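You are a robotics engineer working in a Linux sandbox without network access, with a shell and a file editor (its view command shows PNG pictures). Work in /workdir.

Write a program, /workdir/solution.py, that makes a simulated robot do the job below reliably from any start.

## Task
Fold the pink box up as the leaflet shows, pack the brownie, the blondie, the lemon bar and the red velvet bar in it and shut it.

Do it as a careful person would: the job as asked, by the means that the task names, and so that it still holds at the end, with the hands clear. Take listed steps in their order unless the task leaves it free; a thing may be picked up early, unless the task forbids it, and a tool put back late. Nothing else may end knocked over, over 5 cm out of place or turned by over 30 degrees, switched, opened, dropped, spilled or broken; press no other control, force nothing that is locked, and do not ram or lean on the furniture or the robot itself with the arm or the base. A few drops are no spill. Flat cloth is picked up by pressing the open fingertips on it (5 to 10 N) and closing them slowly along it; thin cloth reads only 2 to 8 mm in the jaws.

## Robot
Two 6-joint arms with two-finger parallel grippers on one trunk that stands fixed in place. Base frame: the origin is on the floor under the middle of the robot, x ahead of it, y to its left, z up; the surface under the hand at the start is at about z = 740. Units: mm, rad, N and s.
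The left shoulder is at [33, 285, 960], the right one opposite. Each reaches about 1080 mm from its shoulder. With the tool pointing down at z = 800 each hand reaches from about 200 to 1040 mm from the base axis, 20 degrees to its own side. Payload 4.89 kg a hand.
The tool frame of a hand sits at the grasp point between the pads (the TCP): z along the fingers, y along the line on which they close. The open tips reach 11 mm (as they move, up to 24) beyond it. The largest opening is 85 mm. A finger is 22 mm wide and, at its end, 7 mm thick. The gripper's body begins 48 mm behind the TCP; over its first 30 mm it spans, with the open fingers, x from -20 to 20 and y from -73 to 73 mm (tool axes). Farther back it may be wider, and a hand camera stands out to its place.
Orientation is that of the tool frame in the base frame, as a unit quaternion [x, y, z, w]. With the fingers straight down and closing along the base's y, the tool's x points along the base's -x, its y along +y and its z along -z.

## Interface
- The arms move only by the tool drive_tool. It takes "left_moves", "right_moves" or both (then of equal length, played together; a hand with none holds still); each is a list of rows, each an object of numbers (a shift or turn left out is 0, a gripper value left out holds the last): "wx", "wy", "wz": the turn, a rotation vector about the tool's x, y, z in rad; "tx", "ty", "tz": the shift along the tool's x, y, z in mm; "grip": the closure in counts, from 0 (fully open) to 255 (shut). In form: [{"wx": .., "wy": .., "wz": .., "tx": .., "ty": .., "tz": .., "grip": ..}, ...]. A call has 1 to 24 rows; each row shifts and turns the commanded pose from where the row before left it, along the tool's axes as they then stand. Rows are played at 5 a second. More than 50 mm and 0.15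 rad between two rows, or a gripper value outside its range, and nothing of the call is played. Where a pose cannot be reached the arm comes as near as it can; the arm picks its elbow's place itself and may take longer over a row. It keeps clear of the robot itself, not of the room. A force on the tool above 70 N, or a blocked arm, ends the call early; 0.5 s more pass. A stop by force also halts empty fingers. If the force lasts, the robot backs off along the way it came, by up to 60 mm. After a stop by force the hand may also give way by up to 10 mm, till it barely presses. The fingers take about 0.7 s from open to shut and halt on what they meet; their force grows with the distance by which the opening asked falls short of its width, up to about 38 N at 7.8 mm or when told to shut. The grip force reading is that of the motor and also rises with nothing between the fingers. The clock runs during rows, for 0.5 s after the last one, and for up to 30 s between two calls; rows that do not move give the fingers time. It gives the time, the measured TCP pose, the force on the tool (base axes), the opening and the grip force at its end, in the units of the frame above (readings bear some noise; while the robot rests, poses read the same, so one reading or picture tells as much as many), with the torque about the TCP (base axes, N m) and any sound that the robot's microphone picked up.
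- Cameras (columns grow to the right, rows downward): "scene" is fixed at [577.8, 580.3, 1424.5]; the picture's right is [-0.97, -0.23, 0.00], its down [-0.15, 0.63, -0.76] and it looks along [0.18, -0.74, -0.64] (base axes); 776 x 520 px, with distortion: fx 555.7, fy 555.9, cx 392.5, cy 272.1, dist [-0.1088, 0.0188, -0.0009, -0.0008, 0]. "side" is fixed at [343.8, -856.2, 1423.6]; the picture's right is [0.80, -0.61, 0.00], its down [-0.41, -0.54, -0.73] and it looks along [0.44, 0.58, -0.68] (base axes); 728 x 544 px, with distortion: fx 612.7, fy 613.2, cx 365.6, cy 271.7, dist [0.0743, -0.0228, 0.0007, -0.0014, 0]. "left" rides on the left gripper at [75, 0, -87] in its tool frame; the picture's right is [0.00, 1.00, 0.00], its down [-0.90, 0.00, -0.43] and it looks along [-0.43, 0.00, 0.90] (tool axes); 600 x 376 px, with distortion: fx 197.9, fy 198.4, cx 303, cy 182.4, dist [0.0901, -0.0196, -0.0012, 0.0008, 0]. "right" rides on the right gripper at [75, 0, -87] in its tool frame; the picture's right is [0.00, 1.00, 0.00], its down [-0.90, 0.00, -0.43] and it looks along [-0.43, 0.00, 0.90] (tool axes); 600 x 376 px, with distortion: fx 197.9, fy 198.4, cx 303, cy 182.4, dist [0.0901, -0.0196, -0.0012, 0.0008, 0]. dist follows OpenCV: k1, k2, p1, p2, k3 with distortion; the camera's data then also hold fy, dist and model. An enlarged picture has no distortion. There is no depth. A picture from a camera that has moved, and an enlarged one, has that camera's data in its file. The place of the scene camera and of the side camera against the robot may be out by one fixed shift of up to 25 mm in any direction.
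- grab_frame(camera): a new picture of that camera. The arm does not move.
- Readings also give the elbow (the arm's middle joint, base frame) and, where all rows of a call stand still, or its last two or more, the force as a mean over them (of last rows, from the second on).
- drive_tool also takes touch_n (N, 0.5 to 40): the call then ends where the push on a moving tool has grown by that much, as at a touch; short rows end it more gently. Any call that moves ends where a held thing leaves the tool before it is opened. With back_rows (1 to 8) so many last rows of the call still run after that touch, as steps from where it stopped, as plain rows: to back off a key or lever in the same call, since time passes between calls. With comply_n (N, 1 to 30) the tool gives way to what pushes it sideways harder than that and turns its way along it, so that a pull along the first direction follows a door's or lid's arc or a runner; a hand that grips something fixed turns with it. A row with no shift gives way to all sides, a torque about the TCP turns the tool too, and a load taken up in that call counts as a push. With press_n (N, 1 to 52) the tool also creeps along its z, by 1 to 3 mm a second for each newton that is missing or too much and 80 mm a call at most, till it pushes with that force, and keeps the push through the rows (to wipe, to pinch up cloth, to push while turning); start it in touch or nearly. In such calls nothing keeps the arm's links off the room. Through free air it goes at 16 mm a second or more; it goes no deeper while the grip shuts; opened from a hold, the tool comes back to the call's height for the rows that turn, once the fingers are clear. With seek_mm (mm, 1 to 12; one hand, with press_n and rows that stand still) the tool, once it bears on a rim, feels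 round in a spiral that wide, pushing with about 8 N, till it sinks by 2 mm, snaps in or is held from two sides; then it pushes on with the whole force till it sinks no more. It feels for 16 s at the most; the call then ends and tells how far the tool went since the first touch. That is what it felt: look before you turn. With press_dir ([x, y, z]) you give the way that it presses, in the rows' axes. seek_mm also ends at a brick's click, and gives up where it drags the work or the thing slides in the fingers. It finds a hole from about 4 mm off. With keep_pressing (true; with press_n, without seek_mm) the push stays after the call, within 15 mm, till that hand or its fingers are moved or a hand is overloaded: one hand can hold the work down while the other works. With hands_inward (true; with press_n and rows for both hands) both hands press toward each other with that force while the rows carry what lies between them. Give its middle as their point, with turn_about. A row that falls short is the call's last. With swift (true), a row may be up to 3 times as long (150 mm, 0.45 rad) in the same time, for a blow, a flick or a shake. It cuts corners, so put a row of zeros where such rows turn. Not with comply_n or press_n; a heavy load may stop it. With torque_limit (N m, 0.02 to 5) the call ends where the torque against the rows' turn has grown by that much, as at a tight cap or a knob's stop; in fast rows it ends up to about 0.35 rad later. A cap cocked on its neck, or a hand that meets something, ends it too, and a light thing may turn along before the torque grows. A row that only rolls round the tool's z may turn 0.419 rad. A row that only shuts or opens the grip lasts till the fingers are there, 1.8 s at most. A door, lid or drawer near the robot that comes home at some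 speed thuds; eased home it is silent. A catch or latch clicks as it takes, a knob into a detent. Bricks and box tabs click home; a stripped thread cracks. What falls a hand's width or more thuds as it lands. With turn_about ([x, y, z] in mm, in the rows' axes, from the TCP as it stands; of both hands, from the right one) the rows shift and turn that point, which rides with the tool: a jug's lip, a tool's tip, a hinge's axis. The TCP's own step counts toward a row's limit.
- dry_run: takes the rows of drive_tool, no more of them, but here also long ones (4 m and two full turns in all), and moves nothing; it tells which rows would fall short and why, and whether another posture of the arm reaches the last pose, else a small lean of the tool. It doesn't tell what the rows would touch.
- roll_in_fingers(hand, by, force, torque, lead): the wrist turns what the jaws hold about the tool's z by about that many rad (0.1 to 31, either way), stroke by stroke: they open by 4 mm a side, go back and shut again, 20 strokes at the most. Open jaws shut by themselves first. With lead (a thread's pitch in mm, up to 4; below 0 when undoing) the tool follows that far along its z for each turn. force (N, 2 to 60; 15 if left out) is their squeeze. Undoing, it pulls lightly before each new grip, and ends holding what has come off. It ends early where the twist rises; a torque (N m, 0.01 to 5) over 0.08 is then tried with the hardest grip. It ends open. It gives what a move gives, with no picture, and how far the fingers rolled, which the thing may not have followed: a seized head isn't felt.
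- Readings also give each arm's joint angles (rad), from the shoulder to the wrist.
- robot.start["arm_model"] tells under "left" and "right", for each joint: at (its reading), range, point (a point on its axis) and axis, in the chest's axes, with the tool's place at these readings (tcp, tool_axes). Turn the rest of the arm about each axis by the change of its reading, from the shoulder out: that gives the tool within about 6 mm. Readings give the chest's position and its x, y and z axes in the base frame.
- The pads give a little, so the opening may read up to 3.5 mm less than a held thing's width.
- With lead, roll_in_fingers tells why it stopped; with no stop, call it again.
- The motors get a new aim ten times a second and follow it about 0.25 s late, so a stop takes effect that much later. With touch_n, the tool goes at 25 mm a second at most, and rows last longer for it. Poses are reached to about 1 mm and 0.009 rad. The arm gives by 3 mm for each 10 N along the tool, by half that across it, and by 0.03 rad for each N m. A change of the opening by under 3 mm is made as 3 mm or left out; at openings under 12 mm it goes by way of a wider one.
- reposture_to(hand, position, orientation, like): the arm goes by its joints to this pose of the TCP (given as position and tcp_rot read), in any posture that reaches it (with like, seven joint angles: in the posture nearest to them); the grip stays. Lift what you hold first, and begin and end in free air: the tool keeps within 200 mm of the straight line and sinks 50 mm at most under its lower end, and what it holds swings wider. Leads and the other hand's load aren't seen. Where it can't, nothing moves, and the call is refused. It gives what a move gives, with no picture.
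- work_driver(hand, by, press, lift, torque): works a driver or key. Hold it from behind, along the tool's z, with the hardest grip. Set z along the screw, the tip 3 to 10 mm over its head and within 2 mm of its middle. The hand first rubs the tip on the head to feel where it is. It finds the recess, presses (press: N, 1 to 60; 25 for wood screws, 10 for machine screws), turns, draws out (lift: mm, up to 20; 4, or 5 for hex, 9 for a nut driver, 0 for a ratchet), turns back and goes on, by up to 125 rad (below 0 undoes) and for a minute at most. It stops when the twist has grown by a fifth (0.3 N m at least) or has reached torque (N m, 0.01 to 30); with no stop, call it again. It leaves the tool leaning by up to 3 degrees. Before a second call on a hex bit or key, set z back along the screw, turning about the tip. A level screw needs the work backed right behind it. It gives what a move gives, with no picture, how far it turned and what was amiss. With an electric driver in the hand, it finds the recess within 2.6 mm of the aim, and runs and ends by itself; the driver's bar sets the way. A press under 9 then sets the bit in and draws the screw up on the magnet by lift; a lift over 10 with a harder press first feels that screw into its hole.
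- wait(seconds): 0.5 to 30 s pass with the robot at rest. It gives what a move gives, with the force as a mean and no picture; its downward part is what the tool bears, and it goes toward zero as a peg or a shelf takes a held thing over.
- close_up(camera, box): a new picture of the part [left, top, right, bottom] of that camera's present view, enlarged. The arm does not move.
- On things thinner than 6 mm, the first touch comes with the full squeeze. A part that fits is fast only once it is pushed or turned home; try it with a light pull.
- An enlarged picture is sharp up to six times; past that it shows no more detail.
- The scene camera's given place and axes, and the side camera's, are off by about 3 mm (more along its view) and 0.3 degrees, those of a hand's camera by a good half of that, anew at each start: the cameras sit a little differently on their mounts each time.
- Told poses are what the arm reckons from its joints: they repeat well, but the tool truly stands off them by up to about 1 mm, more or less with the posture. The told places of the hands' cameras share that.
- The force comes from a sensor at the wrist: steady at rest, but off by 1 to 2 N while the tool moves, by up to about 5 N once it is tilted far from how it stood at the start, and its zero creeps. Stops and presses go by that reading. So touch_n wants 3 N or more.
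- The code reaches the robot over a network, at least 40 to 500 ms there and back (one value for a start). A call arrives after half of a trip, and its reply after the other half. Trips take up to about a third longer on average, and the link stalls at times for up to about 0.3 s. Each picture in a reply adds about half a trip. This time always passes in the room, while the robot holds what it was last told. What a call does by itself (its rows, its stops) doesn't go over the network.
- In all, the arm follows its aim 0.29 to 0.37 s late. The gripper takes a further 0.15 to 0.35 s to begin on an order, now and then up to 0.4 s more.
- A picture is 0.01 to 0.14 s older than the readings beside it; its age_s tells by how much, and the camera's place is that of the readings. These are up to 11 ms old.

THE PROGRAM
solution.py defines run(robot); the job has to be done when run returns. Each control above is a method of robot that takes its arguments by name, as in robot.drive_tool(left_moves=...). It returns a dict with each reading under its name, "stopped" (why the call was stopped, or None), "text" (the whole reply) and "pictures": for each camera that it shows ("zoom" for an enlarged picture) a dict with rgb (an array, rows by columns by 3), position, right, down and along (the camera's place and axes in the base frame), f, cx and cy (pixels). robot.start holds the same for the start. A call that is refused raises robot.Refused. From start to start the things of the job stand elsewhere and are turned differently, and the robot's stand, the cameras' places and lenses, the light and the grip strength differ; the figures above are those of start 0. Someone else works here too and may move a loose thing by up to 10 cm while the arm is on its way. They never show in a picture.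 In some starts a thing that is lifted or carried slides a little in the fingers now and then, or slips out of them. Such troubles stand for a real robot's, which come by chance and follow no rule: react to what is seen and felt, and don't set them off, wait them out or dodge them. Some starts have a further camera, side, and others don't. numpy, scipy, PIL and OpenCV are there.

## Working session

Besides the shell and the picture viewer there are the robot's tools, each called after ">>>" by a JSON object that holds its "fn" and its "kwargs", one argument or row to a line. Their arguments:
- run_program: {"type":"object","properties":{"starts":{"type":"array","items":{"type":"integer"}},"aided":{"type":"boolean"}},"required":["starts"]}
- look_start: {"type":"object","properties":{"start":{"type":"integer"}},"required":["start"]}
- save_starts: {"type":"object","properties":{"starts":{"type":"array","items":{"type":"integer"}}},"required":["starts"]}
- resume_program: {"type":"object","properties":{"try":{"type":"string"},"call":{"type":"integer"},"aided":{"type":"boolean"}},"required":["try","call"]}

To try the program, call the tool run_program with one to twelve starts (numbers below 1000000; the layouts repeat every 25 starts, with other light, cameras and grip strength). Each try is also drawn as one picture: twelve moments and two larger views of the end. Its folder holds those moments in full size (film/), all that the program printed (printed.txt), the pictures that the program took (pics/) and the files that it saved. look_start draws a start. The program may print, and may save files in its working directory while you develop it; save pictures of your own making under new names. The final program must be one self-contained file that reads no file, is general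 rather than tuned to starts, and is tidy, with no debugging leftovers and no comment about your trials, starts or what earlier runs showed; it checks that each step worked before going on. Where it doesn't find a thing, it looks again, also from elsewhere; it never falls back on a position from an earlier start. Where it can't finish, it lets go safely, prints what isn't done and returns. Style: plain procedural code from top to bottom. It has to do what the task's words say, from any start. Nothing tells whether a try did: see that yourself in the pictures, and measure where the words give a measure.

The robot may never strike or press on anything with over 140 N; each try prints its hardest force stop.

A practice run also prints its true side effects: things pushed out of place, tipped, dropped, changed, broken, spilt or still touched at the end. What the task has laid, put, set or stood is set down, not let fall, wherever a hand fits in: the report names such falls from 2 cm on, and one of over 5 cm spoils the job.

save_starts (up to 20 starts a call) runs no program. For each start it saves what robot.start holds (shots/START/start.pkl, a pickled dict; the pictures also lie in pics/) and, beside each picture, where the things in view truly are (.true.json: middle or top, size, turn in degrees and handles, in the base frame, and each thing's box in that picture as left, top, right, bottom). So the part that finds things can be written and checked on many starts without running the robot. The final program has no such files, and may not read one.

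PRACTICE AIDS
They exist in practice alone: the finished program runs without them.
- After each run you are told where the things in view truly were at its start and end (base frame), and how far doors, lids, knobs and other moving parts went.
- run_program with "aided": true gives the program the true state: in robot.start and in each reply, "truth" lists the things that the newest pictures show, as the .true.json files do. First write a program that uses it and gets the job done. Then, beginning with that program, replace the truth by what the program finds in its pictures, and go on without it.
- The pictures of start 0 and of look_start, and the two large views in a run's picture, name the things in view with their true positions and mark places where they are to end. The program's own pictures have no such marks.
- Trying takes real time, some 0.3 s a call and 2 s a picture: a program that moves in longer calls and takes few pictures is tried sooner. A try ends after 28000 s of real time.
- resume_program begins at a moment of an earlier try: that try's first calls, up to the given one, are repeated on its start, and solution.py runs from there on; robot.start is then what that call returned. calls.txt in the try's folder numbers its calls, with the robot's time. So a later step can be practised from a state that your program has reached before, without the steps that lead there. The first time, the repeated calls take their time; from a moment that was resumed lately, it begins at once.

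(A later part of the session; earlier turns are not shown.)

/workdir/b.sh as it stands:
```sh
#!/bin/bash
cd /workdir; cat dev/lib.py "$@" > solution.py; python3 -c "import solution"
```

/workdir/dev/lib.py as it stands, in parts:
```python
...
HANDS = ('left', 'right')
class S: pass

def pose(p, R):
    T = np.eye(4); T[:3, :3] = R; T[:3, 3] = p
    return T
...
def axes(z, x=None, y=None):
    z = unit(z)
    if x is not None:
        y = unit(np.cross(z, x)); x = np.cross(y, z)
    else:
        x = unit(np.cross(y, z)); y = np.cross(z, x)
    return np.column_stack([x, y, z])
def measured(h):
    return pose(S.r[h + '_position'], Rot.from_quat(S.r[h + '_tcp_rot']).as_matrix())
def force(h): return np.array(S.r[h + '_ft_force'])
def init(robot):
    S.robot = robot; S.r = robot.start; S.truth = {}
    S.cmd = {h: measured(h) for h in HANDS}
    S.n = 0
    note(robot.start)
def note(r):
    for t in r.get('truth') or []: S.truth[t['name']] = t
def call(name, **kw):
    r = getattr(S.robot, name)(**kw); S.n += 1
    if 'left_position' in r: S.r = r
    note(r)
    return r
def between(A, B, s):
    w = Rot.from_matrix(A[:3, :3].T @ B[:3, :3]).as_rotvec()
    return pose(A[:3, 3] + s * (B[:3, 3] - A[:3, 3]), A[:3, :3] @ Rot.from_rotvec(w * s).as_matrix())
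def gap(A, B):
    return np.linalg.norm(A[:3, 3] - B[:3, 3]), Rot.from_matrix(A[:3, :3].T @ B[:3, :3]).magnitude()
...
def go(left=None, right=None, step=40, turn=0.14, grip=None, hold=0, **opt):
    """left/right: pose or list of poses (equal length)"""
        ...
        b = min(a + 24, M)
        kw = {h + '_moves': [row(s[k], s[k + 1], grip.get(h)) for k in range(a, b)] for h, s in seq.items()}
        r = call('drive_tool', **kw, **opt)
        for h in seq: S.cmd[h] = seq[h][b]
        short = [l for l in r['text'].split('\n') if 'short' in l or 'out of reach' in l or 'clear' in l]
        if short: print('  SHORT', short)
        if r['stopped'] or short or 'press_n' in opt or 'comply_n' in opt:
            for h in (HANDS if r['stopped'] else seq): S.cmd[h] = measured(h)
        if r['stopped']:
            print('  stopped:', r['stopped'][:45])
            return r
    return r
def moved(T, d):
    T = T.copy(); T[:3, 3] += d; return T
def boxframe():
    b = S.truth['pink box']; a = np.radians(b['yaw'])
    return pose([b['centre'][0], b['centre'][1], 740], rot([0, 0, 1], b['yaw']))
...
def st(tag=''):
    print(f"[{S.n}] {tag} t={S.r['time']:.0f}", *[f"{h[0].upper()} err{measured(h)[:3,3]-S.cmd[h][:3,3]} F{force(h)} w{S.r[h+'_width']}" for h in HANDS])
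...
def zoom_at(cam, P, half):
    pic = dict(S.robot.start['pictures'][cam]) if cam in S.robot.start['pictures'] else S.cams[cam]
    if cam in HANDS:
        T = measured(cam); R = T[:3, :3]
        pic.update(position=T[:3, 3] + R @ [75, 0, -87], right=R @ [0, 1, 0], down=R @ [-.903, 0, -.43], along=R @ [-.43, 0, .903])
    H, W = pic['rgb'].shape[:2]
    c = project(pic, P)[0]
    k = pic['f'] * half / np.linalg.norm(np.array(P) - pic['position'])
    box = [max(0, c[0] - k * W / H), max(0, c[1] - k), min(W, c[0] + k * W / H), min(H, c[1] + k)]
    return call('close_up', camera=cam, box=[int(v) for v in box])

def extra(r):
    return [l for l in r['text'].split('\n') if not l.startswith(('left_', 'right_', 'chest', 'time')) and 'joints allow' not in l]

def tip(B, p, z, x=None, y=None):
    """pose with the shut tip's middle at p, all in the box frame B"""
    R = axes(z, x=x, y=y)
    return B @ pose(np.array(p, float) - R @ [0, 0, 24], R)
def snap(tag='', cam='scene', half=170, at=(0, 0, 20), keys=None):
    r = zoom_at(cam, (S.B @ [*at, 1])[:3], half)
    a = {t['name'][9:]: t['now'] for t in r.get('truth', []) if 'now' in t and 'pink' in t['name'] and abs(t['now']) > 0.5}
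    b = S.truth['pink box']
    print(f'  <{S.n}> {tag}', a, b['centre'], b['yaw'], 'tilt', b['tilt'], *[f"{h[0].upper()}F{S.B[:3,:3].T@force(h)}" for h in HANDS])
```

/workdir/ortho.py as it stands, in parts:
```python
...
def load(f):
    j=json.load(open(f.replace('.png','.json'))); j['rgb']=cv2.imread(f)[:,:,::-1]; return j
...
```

```bash
cd /workdir; cat > dev/e3.py <<'E'
def run(robot):
    init(robot)
    S.B=B=boxframe()
    H=tip(B,[50,0,3],[-0.2,0.7,-0.75],y=[-1,0,0])
    def L(u,z,v=0): return tip(B,[u-11,v,z],[0,-.25,-1],x=[1,0,0])
    go(left=moved(H,[0,0,100]),right=moved(L(-140,0),[0,0,120]),grip={'left':255,'right':255})
    go(left=moved(H,[0,0,15]),right=L(-140,10),hold=2)
    go(right=L(-140,-5),step=2,touch_n=3)
    z0=(np.linalg.inv(B)@measured('right')@[0,0,24,1])[2]; print('z0',z0)
    go(left=moved(H,[0,0,-5]),step=2,touch_n=3)
    go(left=moved(S.cmd['left'],[0,0,-10]),right=L(-140,z0+0.2),hold=2); st()
    u0=-133
    go(right=L(u0,z0+0.2),step=1,hold=2); snap('near')
    for k in range(6):
        if (B[:3,:3].T@force('right'))[0]<-5: break
        u0+=0.7
        go(right=L(u0,z0+0.2),hold=2); st(u0)
    Lh=52
    def arc(a,dz=0): return L(u0+Lh*(1-np.cos(np.radians(a))),z0+0.2+Lh*np.sin(np.radians(a))-dz)
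    for a,dz in ((4,0),(8,0),(14,0),(20,2),(30,6),(45,15),(60,20)):
        go(right=arc(a,dz),step=2,hold=2); snap(f'a{a}')
    def back():
        T=S.cmd['right']
        go(right=moved(S.cmd['right'],B[:3,:3]@[-40,0,0]),step=10,hold=2); snap('back')
    back()
    go(right=L(-83,35),step=5,hold=2); snap('90')
    back()
    call('wait',seconds=20); snap('wait')
    go(right=L(-60,35),step=5,hold=2); snap('120')
    back()
    go(right=L(-45,25),step=5,hold=2); snap('140')
    go(right=L(-45,14),step=5,hold=2); snap('160')
    go(right=L(-70,25),step=5,hold=2)
    back()
    call('wait',seconds=20); snap('wait')
E
./b.sh dev/e3.py
```

```text
(no output)
```

>>> {"fn": "run_program", "kwargs": {
  "starts": [6],
  "aided": true
}}

```text
start 6: the program ran to its end; ended at 114 s after 44 calls; force stops 0; side effects: treat box is still touched; picture: runs/008_start6/film.png
truly, at the start (base frame, mm): pink box middle [737.0, -62.0, 741.0], turned 175.0 degrees; brownie middle [864.0, 246.0, 753.0], turned -81.0 degrees; pink box inside top [737.0, -64.0, 743.0], turned 175.0 degrees; blondie middle [919.0, 82.0, 753.0], turned -46.0 degrees; lemon bar middle [739.0, 204.0, 753.0], turned -145.0 degrees; red velvet bar middle [673.0, 279.0, 753.0], turned -77.0 degrees; teal stop peg middle [750.0, 445.0, 761.0], turned 180.0 degrees; peg block middle [750.0, 445.0, 747.0], turned -90.0 degrees; letter t tile middle [715.0, 515.0, 752.0], turned -102.0 degrees; letter a tile middle [785.0, 515.0, 752.0], turned -70.0 degrees; pink box right back ear middle [621.0, -165.0, 741.0], turned to 0.0 degrees (shut 90.0, open 0.0); letter y tile middle [855.0, 515.0, 752.0], turned -74.0 degrees; pink box right side middle [630.0, -54.0, 741.0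], turned to -0.0 degrees (shut 90.0, open 0.0); pink box right lid wing middle [622.0, -276.0, 741.0], turned to 0.0 degrees (shut 90.0, open 0.0); letter n tile middle [835.0, 585.0, 752.0], turned -108.0 degrees; pink box inner wall middle [751.0, 107.0, 741.0], turned to -0.0 degrees (shut 90.0, open 0.0)
truly, at the end (base frame, mm): pink box middle [737.0, -62.0, 741.0], turned 175.0 degrees; brownie middle [864.0, 246.0, 753.0], turned -81.0 degrees; pink box inside top [737.0, -64.0, 743.0], turned 175.0 degrees; blondie middle [919.0, 82.0, 753.0], turned -46.0 degrees; lemon bar middle [739.0, 204.0, 753.0], turned -145.0 degrees; red velvet bar middle [673.0, 279.0, 753.0], turned -77.0 degrees; pink box left side middle [844.0, -71.0, 742.0], turned to 0.8 degrees (shut 90.0, open 0.0); pink box right side middle [631.0, -54.0, 742.0], turned to 0.1 degrees (shut 90.0, open 0.0); pink box right front ear middle [640.0, 58.0, 742.0], turned to 0.0 degrees (shut 90.0, open 0.0); pink box front wall middle [747.0, 49.0, 741.0], turned to 0.0 degrees (shut 90.0, open 0.0); pink box left back ear middle [835.0, -183.0, 742.0], turned to -0.0 degrees (shut 90.0, open 0.0); pink box left front ear middle [853.0, 41.0, 742.0], turned to -0.0 degrees (shut 90.0, open 0.0); pink box wall top middle [749.0, 78.0, 742.0], turned to -0.0 degrees (shut 90.0, open 0.0); pink box right back ear middle [622.0, -165.0, 742.0], turned to 0.0 degrees (shut 90.0, open 0.0); pink box back wall middle [728.0, -174.0, 741.0], turned to 0.0 degrees (shut 90.0, open 0.0); pink box inner wall middle [751.0, 107.0, 742.0], turned to -0.0 degrees (shut 90.0, open 0.0)
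truly, parts that move: pink box right back ear turns from 90 (shut) to 0 (open) degrees: 0 at the start, 0 to 0 on the way, 0 at the end; pink box right side turns from 90 (shut) to 0 (open) degrees: -0 at the start, -0 to 0.1 on the way, 0.1 at the end; pink box right lid wing turns from 90 (shut) to 0 (open) degrees: 0 at the start, 0 to 0 on the way, 0 at the end; pink box inner wall turns from 90 (shut) to 0 (open) degrees: -0 at the start, -0 to -0 on the way, -0 at the end; pink box left side turns from 90 (shut) to 0 (open) degrees: 0 at the start, 0 to 3.7 on the way, 0.8 at the end; pink box right front ear turns from 90 (shut) to 0 (open) degrees: -0 at the start, -0 to -0 on the way, 0 at the end; pink box front wall turns from 90 (shut) to 0 (open) degrees: -0 at the start, -0 to -0 on the way, 0 at the end; pink box wall top turns from 90 (shut) to 0 (open) degrees: -0 at the start, -0 to -0 on the way, -0 at the end
  stopped: stopped in row 7 (right hand): the force on t
z0 1.5390490677821518
  stopped: stopped in row 7 (left hand): the force on th
[5]  t=12 L err[-0.1  0.1  9.4] F[-4.6  0.  20.6] w0.0 R err[-0.5  0.3  0.3] F[ 1.  -0.5  0.7] w0.0
  <7> near {} [737.0, -62.0, 741.0] 175.0 tilt 0 LF[ 4.6  0.3 20.8] RF[-0.7  0.3  0.1]
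[8] -132.3 t=17 L err[0.  0.1 9.4] F[-4.9  0.2 20.7] w0.0 R err[ 0.6 -0.1  0.3] F[ 2.1 -0.7  0.4] w0.0
[9] -131.60000000000002 t=19 L err[0.  0.1 9.4] F[-5.   0.2 21. ] w0.0 R err[ 1.1 -0.2  0.6] F[ 5.7 -0.4 -0.2] w0.0
  <11> a4 {'left side': 3.7} [737.0, -62.0, 741.0] 175.0 tilt 0 LF[ 4.9  0.1 20.9] RF[-5.7  0.  -0.2]
  <13> a8 {'left side': 0.9} [737.0, -62.0, 741.0] 175.0 tilt 0 LF[ 4.8  0.3 21. ] RF[-0.5  0.4  0.4]
  <15> a14 {'left side': 0.9} [737.0, -62.0, 741.0] 175.0 tilt 0 LF[ 4.4  0.2 20.5] RF[-0.4  0.5  0. ]
  <17> a20 {'left side': 0.9} [737.0, -62.0, 741.0] 175.0 tilt 0 LF[ 4.6  0.4 20.5] RF[-0.6  0.4 -0.3]
  <19> a30 {'left side': 0.9} [737.0, -62.0, 741.0] 175.0 tilt 0 LF[ 4.5  0.4 20.7] RF[-0.7  0.2 -0.3]
  <21> a45 {'left side': 0.9} [737.0, -62.0, 741.0] 175.0 tilt 0 LF[ 4.5  0.4 20.8] RF[-1.   0.5 -0.5]
  <23> a60 {'left side': 0.9} [737.0, -62.0, 741.0] 175.0 tilt 0 LF[ 4.2  0.4 20.8] RF[-0.6  0.2  0.2]
  <25> back {'left side': 0.9} [737.0, -62.0, 741.0] 175.0 tilt 0 LF[ 3.7  0.3 20.8] RF[-0.7  0.4  0.1]
  <27> 90 {'left side': 0.9} [737.0, -62.0, 741.0] 175.0 tilt 0 LF[ 3.8  0.6 20.8] RF[-0.5  0.4  0.4]
  <29> back {'left side': 0.9} [737.0, -62.0, 741.0] 175.0 tilt 0 LF[ 3.9  0.7 20.6] RF[-0.   0.2  0. ]
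  <31> wait {'left side': 0.8} [737.0, -62.0, 741.0] 175.0 tilt 0 LF[ 3.2  0.9 20.6] RF[-0.2  0.3 -0.1]
  <33> 120 {'left side': 0.8} [737.0, -62.0, 741.0] 175.0 tilt 0 LF[ 3.   0.8 20.6] RF[-0.1  0.2  0.2]
  <35> back {'left side': 0.8} [737.0, -62.0, 741.0] 175.0 tilt 0 LF[ 3.4  0.7 20.6] RF[-0.1 -0.   0.2]
  <37> 140 {'left side': 0.8} [737.0, -62.0, 741.0] 175.0 tilt 0 LF[ 3.1  0.7 20.9] RF[-0.5  0.3 -0.3]
  <39> 160 {'left side': 0.8} [737.0, -62.0, 741.0] 175.0 tilt 0 LF[ 3.1  0.9 20.8] RF[-0.5  0.4  0. ]
  <42> back {'left side': 0.8} [737.0, -62.0, 741.0] 175.0 tilt 0 LF[ 2.9  1.  20.9] RF[-0.6  0.3  0.3]
  <44> wait {'left side': 0.8} [737.0, -62.0, 741.0] 175.0 tilt 0 LF[ 2.7  1.  20.8] RF[-0.7  0.5  0.4]
```

```bash
cd /workdir; python3 - <<'E'
s=open('dev/lib.py').read()
s=s.replace("print('  stopped:', r['stopped'][:45])","if 'touch_n' not in opt: print('  stopped:', r['stopped'][:145])")
s=s.replace("b['centre'], b['yaw'], 'tilt', b['tilt'],","[int(c) for c in b['centre']], b['yaw'], b['tilt'] or '',")
s+="    return a\n"
open('dev/lib.py','w').write(s)
E
cat > dev/e3.py <<'E'
def run(robot):
    init(robot)
    S.B=B=boxframe()
    H=tip(B,[60,0,3],[-0.3,0.7,-0.75],y=[-1,0,0])
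    def L(u,z,v=0): return tip(B,[u-11,v,z],[0,0,-1],x=[1,0,0])
    go(left=moved(H,[0,0,100]),right=moved(L(-140,0),[0,0,120]),grip={'left':255,'right':255})
    go(left=moved(H,[0,0,15]),right=L(-140,10),hold=2)
    go(right=L(-140,-5),step=2,touch_n=3)
    z0=(np.linalg.inv(B)@measured('right')@[0,0,24,1])[2]; print('z0',z0)
    go(left=moved(H,[0,0,-5]),step=2,touch_n=3)
    go(left=moved(S.cmd['left'],[0,0,-12]),right=L(-140,z0+0.2),hold=2)
    Lh=52
    for u0,stp,extra_in in ((-131.5,3,0),(-130.5,3,0),(-130.5,8,0.5),(-130,3,2)):
        go(right=L(-140,z0+10),step=20)
        go(right=L(-140,z0),step=5)
        go(right=L(u0,z0),step=2,hold=2); print(u0,stp,B[:3,:3].T@force('right'))
        def arc(a,dz=0): return L(u0+Lh*(1-np.cos(np.radians(a)))+extra_in*min(1,a/10),z0+Lh*np.sin(np.radians(a))-dz)
        go(right=[arc(a,max(0,a-20)*.4) for a in np.linspace(0,45,int(45/stp)+1)[1:]],step=20,hold=2); a=snap('a45')
        if a.get('left side',0)>15: break
    def back():
        T=S.cmd['right']
        go(right=moved(S.cmd['right'],B[:3,:3]@[-40,0,0]),step=10,hold=2); snap('back')
    back()
    go(right=L(-83,25),step=5,hold=2); snap('90')
    back()
    call('wait',seconds=20); snap('wait')
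    go(right=L(-60,35),step=5,hold=2); snap('120')
    back()
    go(right=L(-45,25),step=5,hold=2); snap('140')
    go(right=L(-45,14),step=5,hold=2); snap('160')
    go(right=L(-70,25),step=5,hold=2)
    back()
    call('wait',seconds=20); snap('wait')
E
./b.sh dev/e3.py
```

```text
(no output)
```

>>> {"fn": "run_program", "kwargs": {
  "starts": [6],
  "aided": true
}}

```text
start 6: the program ran to its end; ended at 111 s after 36 calls; force stops 0; side effects: treat box is still touched; picture: runs/009_start6/film.png
truly, at the start (base frame, mm): pink box middle [737.0, -62.0, 741.0], turned 175.0 degrees; brownie middle [864.0, 246.0, 753.0], turned -81.0 degrees; pink box inside top [737.0, -64.0, 743.0], turned 175.0 degrees; blondie middle [919.0, 82.0, 753.0], turned -46.0 degrees; lemon bar middle [739.0, 204.0, 753.0], turned -145.0 degrees; red velvet bar middle [673.0, 279.0, 753.0], turned -77.0 degrees; teal stop peg middle [750.0, 445.0, 761.0], turned 180.0 degrees; peg block middle [750.0, 445.0, 747.0], turned -90.0 degrees; letter t tile middle [715.0, 515.0, 752.0], turned -102.0 degrees; letter a tile middle [785.0, 515.0, 752.0], turned -70.0 degrees; pink box right back ear middle [621.0, -165.0, 741.0], turned to 0.0 degrees (shut 90.0, open 0.0); letter y tile middle [855.0, 515.0, 752.0], turned -74.0 degrees; pink box right side middle [630.0, -54.0, 741.0], turned to -0.0 degrees (shut 90.0, open 0.0); pink box right lid wing middle [622.0, -276.0, 741.0], turned to 0.0 degrees (shut 90.0, open 0.0); letter n tile middle [835.0, 585.0, 752.0], turned -108.0 degrees; pink box inner wall middle [751.0, 107.0, 741.0], turned to -0.0 degrees (shut 90.0, open 0.0)
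truly, at the end (base frame, mm): pink box middle [737.0, -63.0, 741.0], turned 175.0 degrees; brownie middle [864.0, 246.0, 753.0], turned -81.0 degrees; pink box inside top [737.0, -65.0, 743.0], turned 175.0 degrees; blondie middle [919.0, 82.0, 753.0], turned -46.0 degrees; lemon bar middle [739.0, 204.0, 753.0], turned -145.0 degrees; red velvet bar middle [673.0, 279.0, 753.0], turned -77.0 degrees; pink box left side middle [843.0, -72.0, 749.0], turned to 16.4 degrees (shut 90.0, open 0.0); pink box right side middle [631.0, -54.0, 742.0], turned to 0.9 degrees (shut 90.0, open 0.0); pink box right front ear middle [641.0, 59.0, 742.0], turned to 0.0 degrees (shut 90.0, open 0.0); pink box front wall middle [747.0, 49.0, 742.0], turned to 0.1 degrees (shut 90.0, open 0.0); pink box left front ear middle [853.0, 40.0, 749.0], turned to -0.0 degrees (shut 90.0, open 0.0); pink box left back ear middle [833.0, -183.0, 749.0], turned to -0.0 degrees (shut 90.0, open 0.0); pink box right back ear middle [621.0, -165.0, 742.0], turned to 0.0 degrees (shut 90.0, open 0.0); pink box wall top middle [750.0, 78.0, 742.0], turned to -0.0 degrees (shut 90.0, open 0.0); pink box back wall middle [728.0, -175.0, 741.0], turned to 0.0 degrees (shut 90.0, open 0.0); pink box inner wall middle [752.0, 106.0, 742.0], turned to -0.0 degrees (shut 90.0, open 0.0)
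truly, parts that move: pink box right back ear turns from 90 (shut) to 0 (open) degrees: 0 at the start, 0 to 0 on the way, 0 at the end; pink box right side turns from 90 (shut) to 0 (open) degrees: -0 at the start, -0 to 1 on the way, 0.9 at the end; pink box right lid wing turns from 90 (shut) to 0 (open) degrees: 0 at the start, 0 to 0 on the way, 0 at the end; pink box inner wall turns from 90 (shut) to 0 (open) degrees: -0 at the start, -0 to -0 on the way, -0 at the end; pink box left side turns from 90 (shut) to 0 (open) degrees: 0 at the start, 0 to 38.7 on the way, 16.4 at the end; pink box right front ear turns from 90 (shut) to 0 (open) degrees: -0 at the start, -0 to -0 on the way, 0 at the end; pink box front wall turns from 90 (shut) to 0 (open) degrees: -0 at the start, -0 to 0.1 on the way, 0.1 at the end; pink box wall top turns from 90 (shut) to 0 (open) degrees: -0 at the start, -0 to -0 on the way, -0 at the end
z0 0.6001920443622737
-131.5 3 [-3.9  0.6  0.5]
  <10> a45 {} [737, -62, 741] 175.0  LF[ 5.1  1.  25.1] RF[-0.3  0.3 -0.8]
-130.5 3 [-9.  -1.7 -0.2]
  <15> a45 {'left side': 38.7, 'right side': 1.0} [737, -63, 741] 175.0  LF[ 6.4  1.  25.3] RF[-16.6   0.7   6.4]
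  <17> back {'right side': 1.0, 'left side': 16.4} [736, -63, 741] 175.0  LF[ 6.2  0.9 25. ] RF[ 0.2  0.1 -0.3]
  <19> 90 {'left side': 16.4, 'right side': 1.0} [737, -63, 741] 175.0  LF[ 5.7  0.9 25. ] RF[-0.8  0.  -0.4]
  <21> back {'left side': 16.4, 'right side': 1.0} [737, -63, 741] 175.0  LF[ 5.5  1.2 24.9] RF[ 0.2  0.2 -0.2]
  <23> wait {'left side': 16.4, 'right side': 1.0} [737, -63, 741] 175.0  LF[ 4.2  1.4 24.9] RF[ 0.2  0.6 -0.4]
  <25> 120 {'right side': 1.0, 'left side': 16.4} [737, -63, 741] 175.0  LF[ 4.2  1.5 25. ] RF[-0.6  0.  -0.9]
  <27> back {'left side': 16.4, 'right side': 1.0} [737, -63, 741] 175.0  LF[ 4.1  1.4 25. ] RF[ 0.1  0.3 -0.4]
  <29> 140 {'right side': 1.0, 'left side': 16.4} [737, -63, 741] 175.0  LF[ 4.   1.5 24.8] RF[-0.1  0.6 -0.2]
  <31> 160 {'right side': 1.0, 'left side': 16.4} [737, -63, 741] 175.0  LF[ 3.9  1.5 25. ] RF[-0.3 -0.1  0.1]
  <34> back {'left side': 16.4, 'right side': 1.0} [737, -63, 741] 175.0  LF[ 3.7  1.5 24.9] RF[-0.3  0.8 -0.1]
  <36> wait {'left side': 16.4, 'right side': 0.9} [737, -63, 741] 175.0  LF[ 3.3  1.6 24.7] RF[-0.4  0.6 -0.2]
```

```bash
cd /workdir; python3 - <<'E'
s=open('dev/lib.py').read()
s=s.replace("""    note(robot.start)
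""","""    note(robot.start)
    S.cams = {}; S.log = {}
    if RESUME:
        d = pickle.loads(bytes.fromhex(RESUME)); S.__dict__.keys()
        for k, v in d.items(): setattr(S, k, v)
def checkpoint():
    S.log[S.n] = pickle.dumps({k: v for k, v in vars(S).items() if k not in ('robot', 'r', 'log', 'cams') and not k.startswith('__')}).hex()
def run(robot):
    init(robot)
    try: main(robot)
    finally: pickle.dump(S.log, open('state.pkl', 'wb'))
""")
s=s.replace("class S: pass","class S: pass\nRESUME = None")
s=s.replace("        if r['stopped']:\n            if 'touch","        checkpoint()\n        if r['stopped']:\n            if 'touch")
s=s.replace("""    pic = dict(S.robot.start['pictures'][cam]) if cam in S.robot.start['pictures'] else S.cams[cam]
""","""    if cam not in S.cams:
        S.cams[cam] = S.robot.start['pictures'].get(cam) or call('grab_frame', camera=cam)['pictures'][cam]
    pic = dict(S.cams[cam])
""")
open('dev/lib.py','w').write(s)
E
cat > b.py <<'E'
import sys, pickle, glob
args=sys.argv[1:]
res=None
if args[0]=='-r':
    d=glob.glob(f'/workdir/runs/{int(args[1]):03d}_*')[0]; res=pickle.load(open(d+'/state.pkl','rb'))[int(args[2])]; args=args[3:]
s=''.join(open(f).read() for f in ['/workdir/dev/lib.py']+args)
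if res: s=s.replace('RESUME = None','RESUME = '+repr(res))
open('/workdir/solution.py','w').write(s)
compile(s,'solution.py','exec')
E
cat > dev/e3.py <<'E'
def main(robot):
    S.B=B=boxframe()
    H=tip(B,[60,0,3],[-0.3,0.7,-0.75],y=[-1,0,0])
    def L(u,z,v=0): return tip(B,[u-11,v,z],[0,0,-1],x=[1,0,0])
    go(left=moved(H,[0,0,100]),right=moved(L(-140,0),[0,0,120]),grip={'left':255,'right':255})
    go(left=moved(H,[0,0,15]),right=L(-140,10),hold=2)
    go(right=L(-140,-5),step=2,touch_n=3)
    z0=(np.linalg.inv(B)@measured('right')@[0,0,24,1])[2]; print('z0',z0)
    go(left=moved(H,[0,0,-5]),step=2,touch_n=3)
    go(left=moved(S.cmd['left'],[0,0,-12]),right=L(-140,z0+0.2),hold=2)
    Lh=52; u0=-130.3
    go(right=L(u0,z0),step=2,hold=2); print(u0,B[:3,:3].T@force('right'))
    def arc(a,dz=0): return L(u0+Lh*(1-np.cos(np.radians(a))),z0+Lh*np.sin(np.radians(a))-dz)
    go(right=[arc(a) for a in np.linspace(0,45,16)[1:]],step=20,hold=2); a=snap('a45')
    def back(u=-140):
        T=S.cmd['right']; p=(np.linalg.inv(B)@T@[11,0,24,1])
        go(right=[L(u,p[2]),L(u,5)],step=10,hold=2); snap('back')
    back()
    for a in (60,75,90,90,90):
        go(right=[L(-110,5)]+[L(-81.4-1.5/np.sin(np.radians(b))-(z-1.5)/np.tan(np.radians(b)),z) for b,z in ((45,20),(a,30))],step=5,hold=2); snap(a)
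        back()
    call('wait',seconds=20); snap('wait')
    def on(a,r=35):
        a=np.radians(a); u=-81.4-r*np.cos(a)-1.5*np.sin(a); z=1.5+r*np.sin(a)-1.5*np.cos(a)
        return u,z
    for a in (105,120,135,150,170):
        path=[L(-110,5),L(-95,25),L(-83,30)]
        for b in np.arange(100,a+1,5):
            path.append(L(-81.4-50*np.cos(np.radians(b))*0+on(b,40)[0],on(b,40)[1]))
        go(right=path,step=5,hold=2); snap(a)
        go(right=path[::-1],step=10)
        back()
    call('wait',seconds=25); snap('wait')
    for u,z in ((-83,30),):
        go(right=[L(-140,80),L(-40,80),L(-40,30),L(-90+30,30),L(-90+0,30)],step=8,hold=2); snap('unfold')
        go(right=[L(-40,30)],step=8,hold=2); snap('released')
E
python3 b.py dev/e3.py
```

```text
(no output)
```

>>> {"fn": "run_program", "kwargs": {
  "starts": [6],
  "aided": true
}}

```text
start 6: the program ran to its end; ended at 226 s after 70 calls; force stops 0; side effects: treat box is still touched; picture: runs/010_start6/film.png
truly, at the start (base frame, mm): pink box middle [737.0, -62.0, 741.0], turned 175.0 degrees; brownie middle [864.0, 246.0, 753.0], turned -81.0 degrees; pink box inside top [737.0, -64.0, 743.0], turned 175.0 degrees; blondie middle [919.0, 82.0, 753.0], turned -46.0 degrees; lemon bar middle [739.0, 204.0, 753.0], turned -145.0 degrees; red velvet bar middle [673.0, 279.0, 753.0], turned -77.0 degrees; teal stop peg middle [750.0, 445.0, 761.0], turned 180.0 degrees; peg block middle [750.0, 445.0, 747.0], turned -90.0 degrees; letter t tile middle [715.0, 515.0, 752.0], turned -102.0 degrees; letter a tile middle [785.0, 515.0, 752.0], turned -70.0 degrees; pink box right back ear middle [621.0, -165.0, 741.0], turned to 0.0 degrees (shut 90.0, open 0.0); letter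 y tile middle [855.0, 515.0, 752.0], turned -74.0 degrees; pink box right side middle [630.0, -54.0, 741.0], turned to -0.0 degrees (shut 90.0, open 0.0); pink box right lid wing middle [622.0, -276.0, 741.0], turned to 0.0 degrees (shut 90.0, open 0.0); letter n tile middle [835.0, 585.0, 752.0], turned -108.0 degrees; pink box inner wall middle [751.0, 107.0, 741.0], turned to -0.0 degrees (shut 90.0, open 0.0)
truly, at the end (base frame, mm): pink box middle [738.0, -63.0, 741.0], turned 175.0 degrees; brownie middle [864.0, 246.0, 753.0], turned -81.0 degrees; pink box inside top [738.0, -64.0, 743.0], turned 175.0 degrees; blondie middle [919.0, 82.0, 753.0], turned -46.0 degrees; lemon bar middle [739.0, 204.0, 753.0], turned -145.0 degrees; red velvet bar middle [673.0, 279.0, 753.0], turned -77.0 degrees; pink box right side middle [631.0, -54.0, 742.0], turned to 0.2 degrees (shut 90.0, open 0.0); pink box left side middle [845.0, -71.0, 742.0], turned to -0.0 degrees (shut 90.0, open 0.0); pink box right front ear middle [640.0, 58.0, 742.0], turned to 0.0 degrees (shut 90.0, open 0.0); pink box front wall middle [747.0, 49.0, 742.0], turned to 0.0 degrees (shut 90.0, open 0.0); pink box back wall middle [728.0, -174.0, 741.0], turned to 0.0 degrees (shut 90.0, open 0.0); pink box right back ear middle [622.0, -165.0, 742.0], turned to 0.1 degrees (shut 90.0, open 0.0); pink box left front ear middle [854.0, 41.0, 742.0], turned to -0.0 degrees (shut 90.0, open 0.0); pink box left back ear middle [835.0, -183.0, 741.0], turned to 0.0 degrees (shut 90.0, open 0.0); pink box wall top middle [749.0, 78.0, 742.0], turned to -0.0 degrees (shut 90.0, open 0.0); pink box inner wall middle [752.0, 107.0, 742.0], turned to -0.0 degrees (shut 90.0, open 0.0)
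truly, parts that move: pink box right back ear turns from 90 (shut) to 0 (open) degrees: 0 at the start, 0 to 0.1 on the way, 0.1 at the end; pink box right side turns from 90 (shut) to 0 (open) degrees: -0 at the start, -0 to 0.2 on the way, 0.2 at the end; pink box right lid wing turns from 90 (shut) to 0 (open) degrees: 0 at the start, 0 to 0 on the way, 0 at the end; pink box inner wall turns from 90 (shut) to 0 (open) degrees: -0 at the start, -0 to -0 on the way, -0 at the end; pink box left side turns from 90 (shut) to 0 (open) degrees: 0 at the start, 0 to 1.4 on the way, -0 at the end; pink box right front ear turns from 90 (shut) to 0 (open) degrees: -0 at the start, -0 to -0 on the way, 0 at the end; pink box front wall turns from 90 (shut) to 0 (open) degrees: -0 at the start, -0 to -0 on the way, 0 at the end; pink box wall top turns from 90 (shut) to 0 (open) degrees: -0 at the start, -0 to -0 on the way, -0 at the end
z0 0.4001920443622282
-130.3 [-8.  -1.5 -0.5]
  <8> a45 {} [737, -62, 741] 175.0  LF[ 5.6  1.2 25.8] RF[-0.3  0.9 -0.6]
  <10> back {} [737, -62, 741] 175.0  LF[ 5.4  1.1 25.8] RF[-0.   0.2 -0.4]
  <12> 60 {} [737, -62, 741] 175.0  LF[ 5.3  1.2 25.7] RF[-0.2  0.2 -0.8]
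  <14> back {} [737, -62, 741] 175.0  LF[ 5.1  1.2 25.7] RF[-0.3  0.4  0. ]
  <16> 75 {} [737, -62, 741] 175.0  LF[ 5.   1.2 25.8] RF[-0.4  0.7 -0.6]
  <18> back {} [737, -62, 741] 175.0  LF[ 4.9  1.  25.6] RF[-0.1  0.5  0.2]
  <20> 90 {} [737, -62, 741] 175.0  LF[ 4.7  1.2 25.6] RF[-0.3  0.7 -0.6]
  <22> back {} [737, -62, 741] 175.0  LF[ 4.7  1.2 25.6] RF[0. 0. 0.]
  <24> 90 {} [737, -62, 741] 175.0  LF[ 4.4  1.1 25.7] RF[-0.9  0.6 -0.6]
  <26> back {} [737, -62, 741] 175.0  LF[ 4.6  1.3 25.9] RF[-0.2  0.6 -0.3]
  <28> 90 {} [737, -62, 741] 175.0  LF[ 4.2  1.2 25.8] RF[-0.3  0.9 -0.6]
  <30> back {} [737, -62, 741] 175.0  LF[ 4.3  1.3 25.6] RF[-0.1  0.6  0. ]
  <32> wait {} [737, -62, 741] 175.0  LF[ 3.7  1.6 25.6] RF[-0.1  0.5  0.2]
  <35> 105 {} [737, -62, 741] 175.0  LF[ 3.9  1.6 25.5] RF[ 0.1  0.6 -0.1]
  <38> back {} [737, -62, 741] 175.0  LF[ 3.9  1.5 25.6] RF[0.  0.6 0. ]
  <41> 120 {} [737, -63, 741] 175.0  LF[ 3.6  1.3 25.5] RF[-0.6  0.8  0.1]
  <44> back {} [737, -63, 741] 175.0  LF[ 3.3  1.3 25.5] RF[ 0.4  0.5 -0.6]
  <47> 135 {} [738, -63, 741] 175.0  LF[ 3.4  1.5 25.6] RF[-0.   0.3 -0.1]
  <50> back {} [738, -63, 741] 175.0  LF[ 3.3  1.5 25.5] RF[0.  0.7 0. ]
  <53> 150 {} [738, -63, 741] 175.0  LF[ 3.   1.4 25.1] RF[-0.3  1.  -0.2]
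  <56> back {} [738, -63, 741] 175.0  LF[ 3.   1.4 25.2] RF[ 0.1  1.3 -0.5]
  <59> 170 {} [738, -63, 741] 175.0  LF[ 2.9  1.4 25.4] RF[-0.3  0.5  0.1]
  <63> back {} [738, -63, 741] 175.0  LF[ 2.9  1.6 25.3] RF[-0.   1.2 -0.4]
  <65> wait {} [738, -63, 741] 175.0  LF[ 2.6  1.5 25.3] RF[-0.   1.2 -0.6]
  <68> unfold {} [738, -63, 741] 175.0  LF[ 2.5  1.5 25.2] RF[ 0.2  0.7 -0.6]
  <70> released {} [738, -63, 741] 175.0  LF[ 2.5  1.4 25.3] RF[-0.2  1.  -0.6]
```

```bash
cd /workdir; cat >> dev/lib.py <<'E'
def bf(h): return S.B[:3, :3].T @ force(h)
def btip(h, off=(0, 0, 24)): return (np.linalg.inv(S.B) @ measured(h) @ [*off, 1])[:3]
def ang(cam='scene', half=170, at=(0, 0, 20)):
    r = zoom_at(cam, (S.B @ [*at, 1])[:3], half)
    return {t['name'][9:]: t['now'] for t in r.get('truth', []) if 'now' in t and 'pink' in t['name'] and abs(t['now']) > 0.5}
E
cat > dev/e3.py <<'E'
def main(robot):
    S.B=B=boxframe()
    H=tip(B,[30,0,3],[-0.45,0.7,-0.75],y=[-1,0,0])
    def LX(u,z,v=0): return tip(B,[u-11,v,z],[0,0,-1],x=[1,0,0])
    L=LX
    go(left=moved(H,[0,0,100]),right=moved(L(-140,0),[0,0,120]),grip={'left':255,'right':255})
    go(left=moved(H,[0,0,15]),right=L(-140,10),hold=2)
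    go(right=L(-140,-5),step=2,touch_n=3)
    z0=btip('right')[2]; print('z0',z0)
    go(left=moved(H,[0,0,-5]),step=2,touch_n=3)
    go(left=moved(S.cmd['left'],[0,0,-17]),right=L(-140,z0+0.2),hold=2)
    Lh=52
    def arc(a): return L(u0+Lh*(1-np.cos(np.radians(a))),z0+Lh*np.sin(np.radians(a)))
    for u0 in (-130.3,-129):
        go(right=[L(-140,z0+10),L(-140,z0)],step=5)
        go(right=L(u0,z0),step=2,hold=2); print('u0',u0,bf('right'),btip('right',(11,0,24)))
        for a in (1,2,3,4,6,8,11,14):
            go(right=arc(a),hold=2); print(a,bf('right'),btip('right',(11,0,24)),ang())
    for u0,n in ((-130.3,5),(-130.3,10),(-129,5),(-129,2),(-128,5)):
        go(right=[L(-140,z0+10),L(-140,z0)],step=5)
        go(right=L(u0,z0),step=2,hold=2); f=bf('right')
        go(right=[arc(a) for a in np.linspace(0,14,n+1)[1:]],hold=2); print(u0,n,f,bf('right'),ang())
    for pn in (6,10,15):
        u0=-131.5
        go(right=[L(-140,z0+10),L(-140,z0)],step=5)
        go(right=L(u0,z0),step=2,hold=2); f=bf('right')
        r=go(right=[arc(0)]*3+[arc(a) for a in np.linspace(0,14,7)[1:]],hold=2,press_n=pn,press_dir=[1,0,0]); print('press',pn,f,bf('right'),btip('right',(11,0,24)),ang(),extra(r))
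    snap()
E
python3 b.py dev/e3.py
```

```text
(no output)
```

>>> {"fn": "run_program", "kwargs": {
  "starts": [6],
  "aided": true
}}

```text
start 6: the program ran to its end; ended at 126 s after 74 calls; force stops 0; side effects: treat box is still touched; treat box left side is still touched; picture: runs/011_start6/film.png
truly, at the start (base frame, mm): pink box middle [737.0, -62.0, 741.0], turned 175.0 degrees; brownie middle [864.0, 246.0, 753.0], turned -81.0 degrees; pink box inside top [737.0, -64.0, 743.0], turned 175.0 degrees; blondie middle [919.0, 82.0, 753.0], turned -46.0 degrees; lemon bar middle [739.0, 204.0, 753.0], turned -145.0 degrees; red velvet bar middle [673.0, 279.0, 753.0], turned -77.0 degrees; teal stop peg middle [750.0, 445.0, 761.0], turned 180.0 degrees; peg block middle [750.0, 445.0, 747.0], turned -90.0 degrees; letter t tile middle [715.0, 515.0, 752.0], turned -102.0 degrees; letter a tile middle [785.0, 515.0, 752.0], turned -70.0 degrees; pink box right back ear middle [621.0, -165.0, 741.0], turned to 0.0 degrees (shut 90.0, open 0.0); letter y tile middle [855.0, 515.0, 752.0], turned -74.0 degrees; pink box right side middle [630.0, -54.0, 741.0], turned to -0.0 degrees (shut 90.0, open 0.0); pink box right lid wing middle [622.0, -276.0, 741.0], turned to 0.0 degrees (shut 90.0, open 0.0); letter n tile middle [835.0, 585.0, 752.0], turned -108.0 degrees; pink box inner wall middle [751.0, 107.0, 741.0], turned to -0.0 degrees (shut 90.0, open 0.0)
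truly, at the end (base frame, mm): pink box middle [736.0, -63.0, 741.0], turned 175.0 degrees; brownie middle [864.0, 246.0, 753.0], turned -81.0 degrees; pink box inside top [736.0, -64.0, 743.0], turned 175.0 degrees; blondie middle [919.0, 82.0, 753.0], turned -46.0 degrees; lemon bar middle [739.0, 204.0, 753.0], turned -145.0 degrees; red velvet bar middle [673.0, 279.0, 753.0], turned -77.0 degrees; pink box left side middle [842.0, -72.0, 748.0], turned to 14.8 degrees (shut 90.0, open 0.0); pink box right side middle [630.0, -54.0, 742.0], turned to 0.1 degrees (shut 90.0, open 0.0); pink box front wall middle [746.0, 49.0, 742.0], turned to 0.0 degrees (shut 90.0, open 0.0); pink box right front ear middle [639.0, 59.0, 742.0], turned to 0.0 degrees (shut 90.0, open 0.0); pink box left back ear middle [833.0, -183.0, 748.0], turned to 0.0 degrees (shut 90.0, open 0.0); pink box left front ear middle [852.0, 40.0, 748.0], turned to -0.0 degrees (shut 90.0, open 0.0); pink box wall top middle [749.0, 78.0, 742.0], turned to -0.0 degrees (shut 90.0, open 0.0); pink box back wall middle [727.0, -175.0, 741.0], turned to 0.0 degrees (shut 90.0, open 0.0); pink box right back ear middle [620.0, -165.0, 742.0], turned to 0.1 degrees (shut 90.0, open 0.0); pink box inner wall middle [751.0, 106.0, 742.0], turned to -0.0 degrees (shut 90.0, open 0.0)
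truly, parts that move: pink box right back ear turns from 90 (shut) to 0 (open) degrees: 0 at the start, 0 to 0.1 on the way, 0.1 at the end; pink box right side turns from 90 (shut) to 0 (open) degrees: -0 at the start, -0 to 0.1 on the way, 0.1 at the end; pink box right lid wing turns from 90 (shut) to 0 (open) degrees: 0 at the start, 0 to 0 on the way, 0 at the end; pink box inner wall turns from 90 (shut) to 0 (open) degrees: -0 at the start, -0 to -0 on the way, -0 at the end; pink box left side turns from 90 (shut) to 0 (open) degrees: 0 at the start, 0 to 14.8 on the way, 14.8 at the end; pink box front wall turns from 90 (shut) to 0 (open) degrees: -0 at the start, -0 to -0 on the way, 0 at the end; pink box right front ear turns from 90 (shut) to 0 (open) degrees: -0 at the start, -0 to -0 on the way, 0 at the end; pink box wall top turns from 90 (shut) to 0 (open) degrees: -0 at the start, -0 to -0 on the way, -0 at the end
z0 0.7004319848805736
u0 -130.3 [-7.6  0.7 -0.4] [-132.6   -0.     0.3]
1 [-7.6  1.  -0.3] [-132.5   -0.1    1.2] {'left side': 1.2}
2 [-7.8  0.6 -0.9] [-132.5    0.2    2.4] {'left side': 2.2}
3 [-7.9  0.5 -1.5] [-132.5   -0.1    3.3] {'left side': 3.2}
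4 [-7.7  0.7 -1.9] [-132.4   -0.     4.1] {'left side': 4.1}
6 [-6.9  0.7 -2.3] [-132.1   -0.1    5.7] {'left side': 6.0}
8 [-7.3  0.3 -2.4] [-131.9    0.1    7.3] {'left side': 7.8}
11 [-7.5  0.  -2.7] [-131.6    0.1    9.8] {'left side': 10.5}
14 [-0.2  0.4 -0.7] [-129.    -0.4   13.1] {}
u0 -129 [-11.9  -1.9  -0.3] [-132.5   -0.4    0.6]
1 [-12.2  -1.7  -0.3] [-132.5   -0.4    1.5] {'left side': 1.1}
2 [-9.4 -1.9 -1. ] [-132.4   -0.2    2.5] {'left side': 2.4}
3 [-8.3  0.4 -1.4] [-132.4   -0.2    3.3] {'left side': 3.4}
4 [-8.3  0.2 -1.1] [-132.4   -0.2    3.3] {'left side': 3.4}
6 [-10.8  -1.3  -1.4] [-132.    -0.2    5.6] {'left side': 5.9}
8 [-10.4   0.6  -1.9] [-131.9   -0.1    7.7] {'left side': 8.2}
11 [-10.3   0.5  -2.5] [-131.4   -0.2    9.7] {'left side': 10.6}
14 [-10.3   0.5  -2.9] [-130.9   -0.    12. ] {'left side': 13.2}
-130.3 5 [-5.1  0.6 -0.2] [-0.5  0.7 -0.8] {}
-130.3 10 [-6.4 -1.2 -0.7] [ 0.2  0.3 -0.3] {}
-129 5 [-6.8  0.5 -0.1] [-9.8  0.  -2.7] {'left side': 13.3}
-129 2 [-7.9  1.  -0.6] [-9.6  0.4 -3.3] {'left side': 12.7}
-128 5 [-11.3   1.    1.5] [-12.2   0.8  -2.5] {'left side': 12.3}
press 6 [-2.4  0.1  2.8] [-0.3  0.9 -0.4] [-129.4    0.2   12.2] {} []
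press 10 [-4.7 -0.5 -0.3] [-8.2  0.1 -2.1] [-131.    -0.5   12.5] {'left side': 13.9} []
press 15 [-10.    0.6  -0.6] [-13.9  -1.5  -2.2] [-130.3    0.4   14.1] {'left side': 14.8} []
  <74>  {'left side': 14.8} [736, -63, 741] 175.0  LF[ 6.5  1.4 32.6] RF[-13.9  -1.5  -2.2]
```

```bash
cd /workdir; cat > dev/e3.py <<'E'
def main(robot):
    S.B=B=boxframe()
    H=tip(B,[40,0,3],[-0.45,0.7,-0.75],y=[-1,0,0])
    def L(u,z,v=0): return tip(B,[u-11,v,z],[0,0,-1],x=[1,0,0])
    go(left=moved(H,[0,0,100]),right=moved(L(-140,0),[0,0,120]),grip={'left':255,'right':255})
    go(left=moved(H,[0,0,15]),right=L(-140,10),hold=2)
    go(right=L(-140,-5),step=2,touch_n=3)
    z0=btip('right')[2]; print('z0',z0)
    go(left=moved(H,[0,0,-5]),step=2,touch_n=3)
    go(left=moved(S.cmd['left'],[0,0,-19]),right=L(-140,z0+0.2),hold=2)
    Lh=52; u0=-131
    def arc(a): return L(u0+Lh*(1-np.cos(np.radians(a))),z0+Lh*np.sin(np.radians(a)))
    go(right=L(u0,z0),step=2)
    r=go(right=[arc(0)]*4+[arc(a) for a in np.linspace(0,40,14)[1:]],hold=2,press_n=15,press_dir=[1,0,0]); print(bf('right'),btip('right',(11,0,24)),ang())
    def back(u=-140):
        p=btip('right',(11,0,24))
        go(right=[L(u,p[2]),L(u,5)],step=15,hold=2); print('  back',bf('right'),ang())
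    back()
    def on(a,r=35):
        a=np.radians(a); u=-81.4-r*np.cos(a)-1.5*np.sin(a); z=1.5+r*np.sin(a)-1.5*np.cos(a)
        return u,z
    def LT(u,z): # leaning back
        R=axes([0.5,0,-1],x=[1,0,0]); return B@pose(np.array([u,0,z])-R@[11,0,24],R)
    for a in (60,90,90):
        u=-81.4-52*np.cos(np.radians(a))-1.5*np.sin(np.radians(a))
        go(right=[L(-134,10),L(-120,25),L(u,30)],step=5,hold=2); print(a,bf('right'),ang())
        back()
    for a in (105,120,135,150,170):
        path=[L(-125,20),L(-83,30)]
        for b in np.arange(100,a+1,5):
            path.append(L(*on(b,35)))
        go(right=path,step=10,hold=2); print(a,bf('right'),btip('right',(11,0,24)),ang())
        go(right=path[::-1],step=10,hold=2); print('  back',bf('right'),ang())
    call('wait',seconds=25); snap('wait')
E
python3 b.py dev/e3.py
```

```text
(no output)
```

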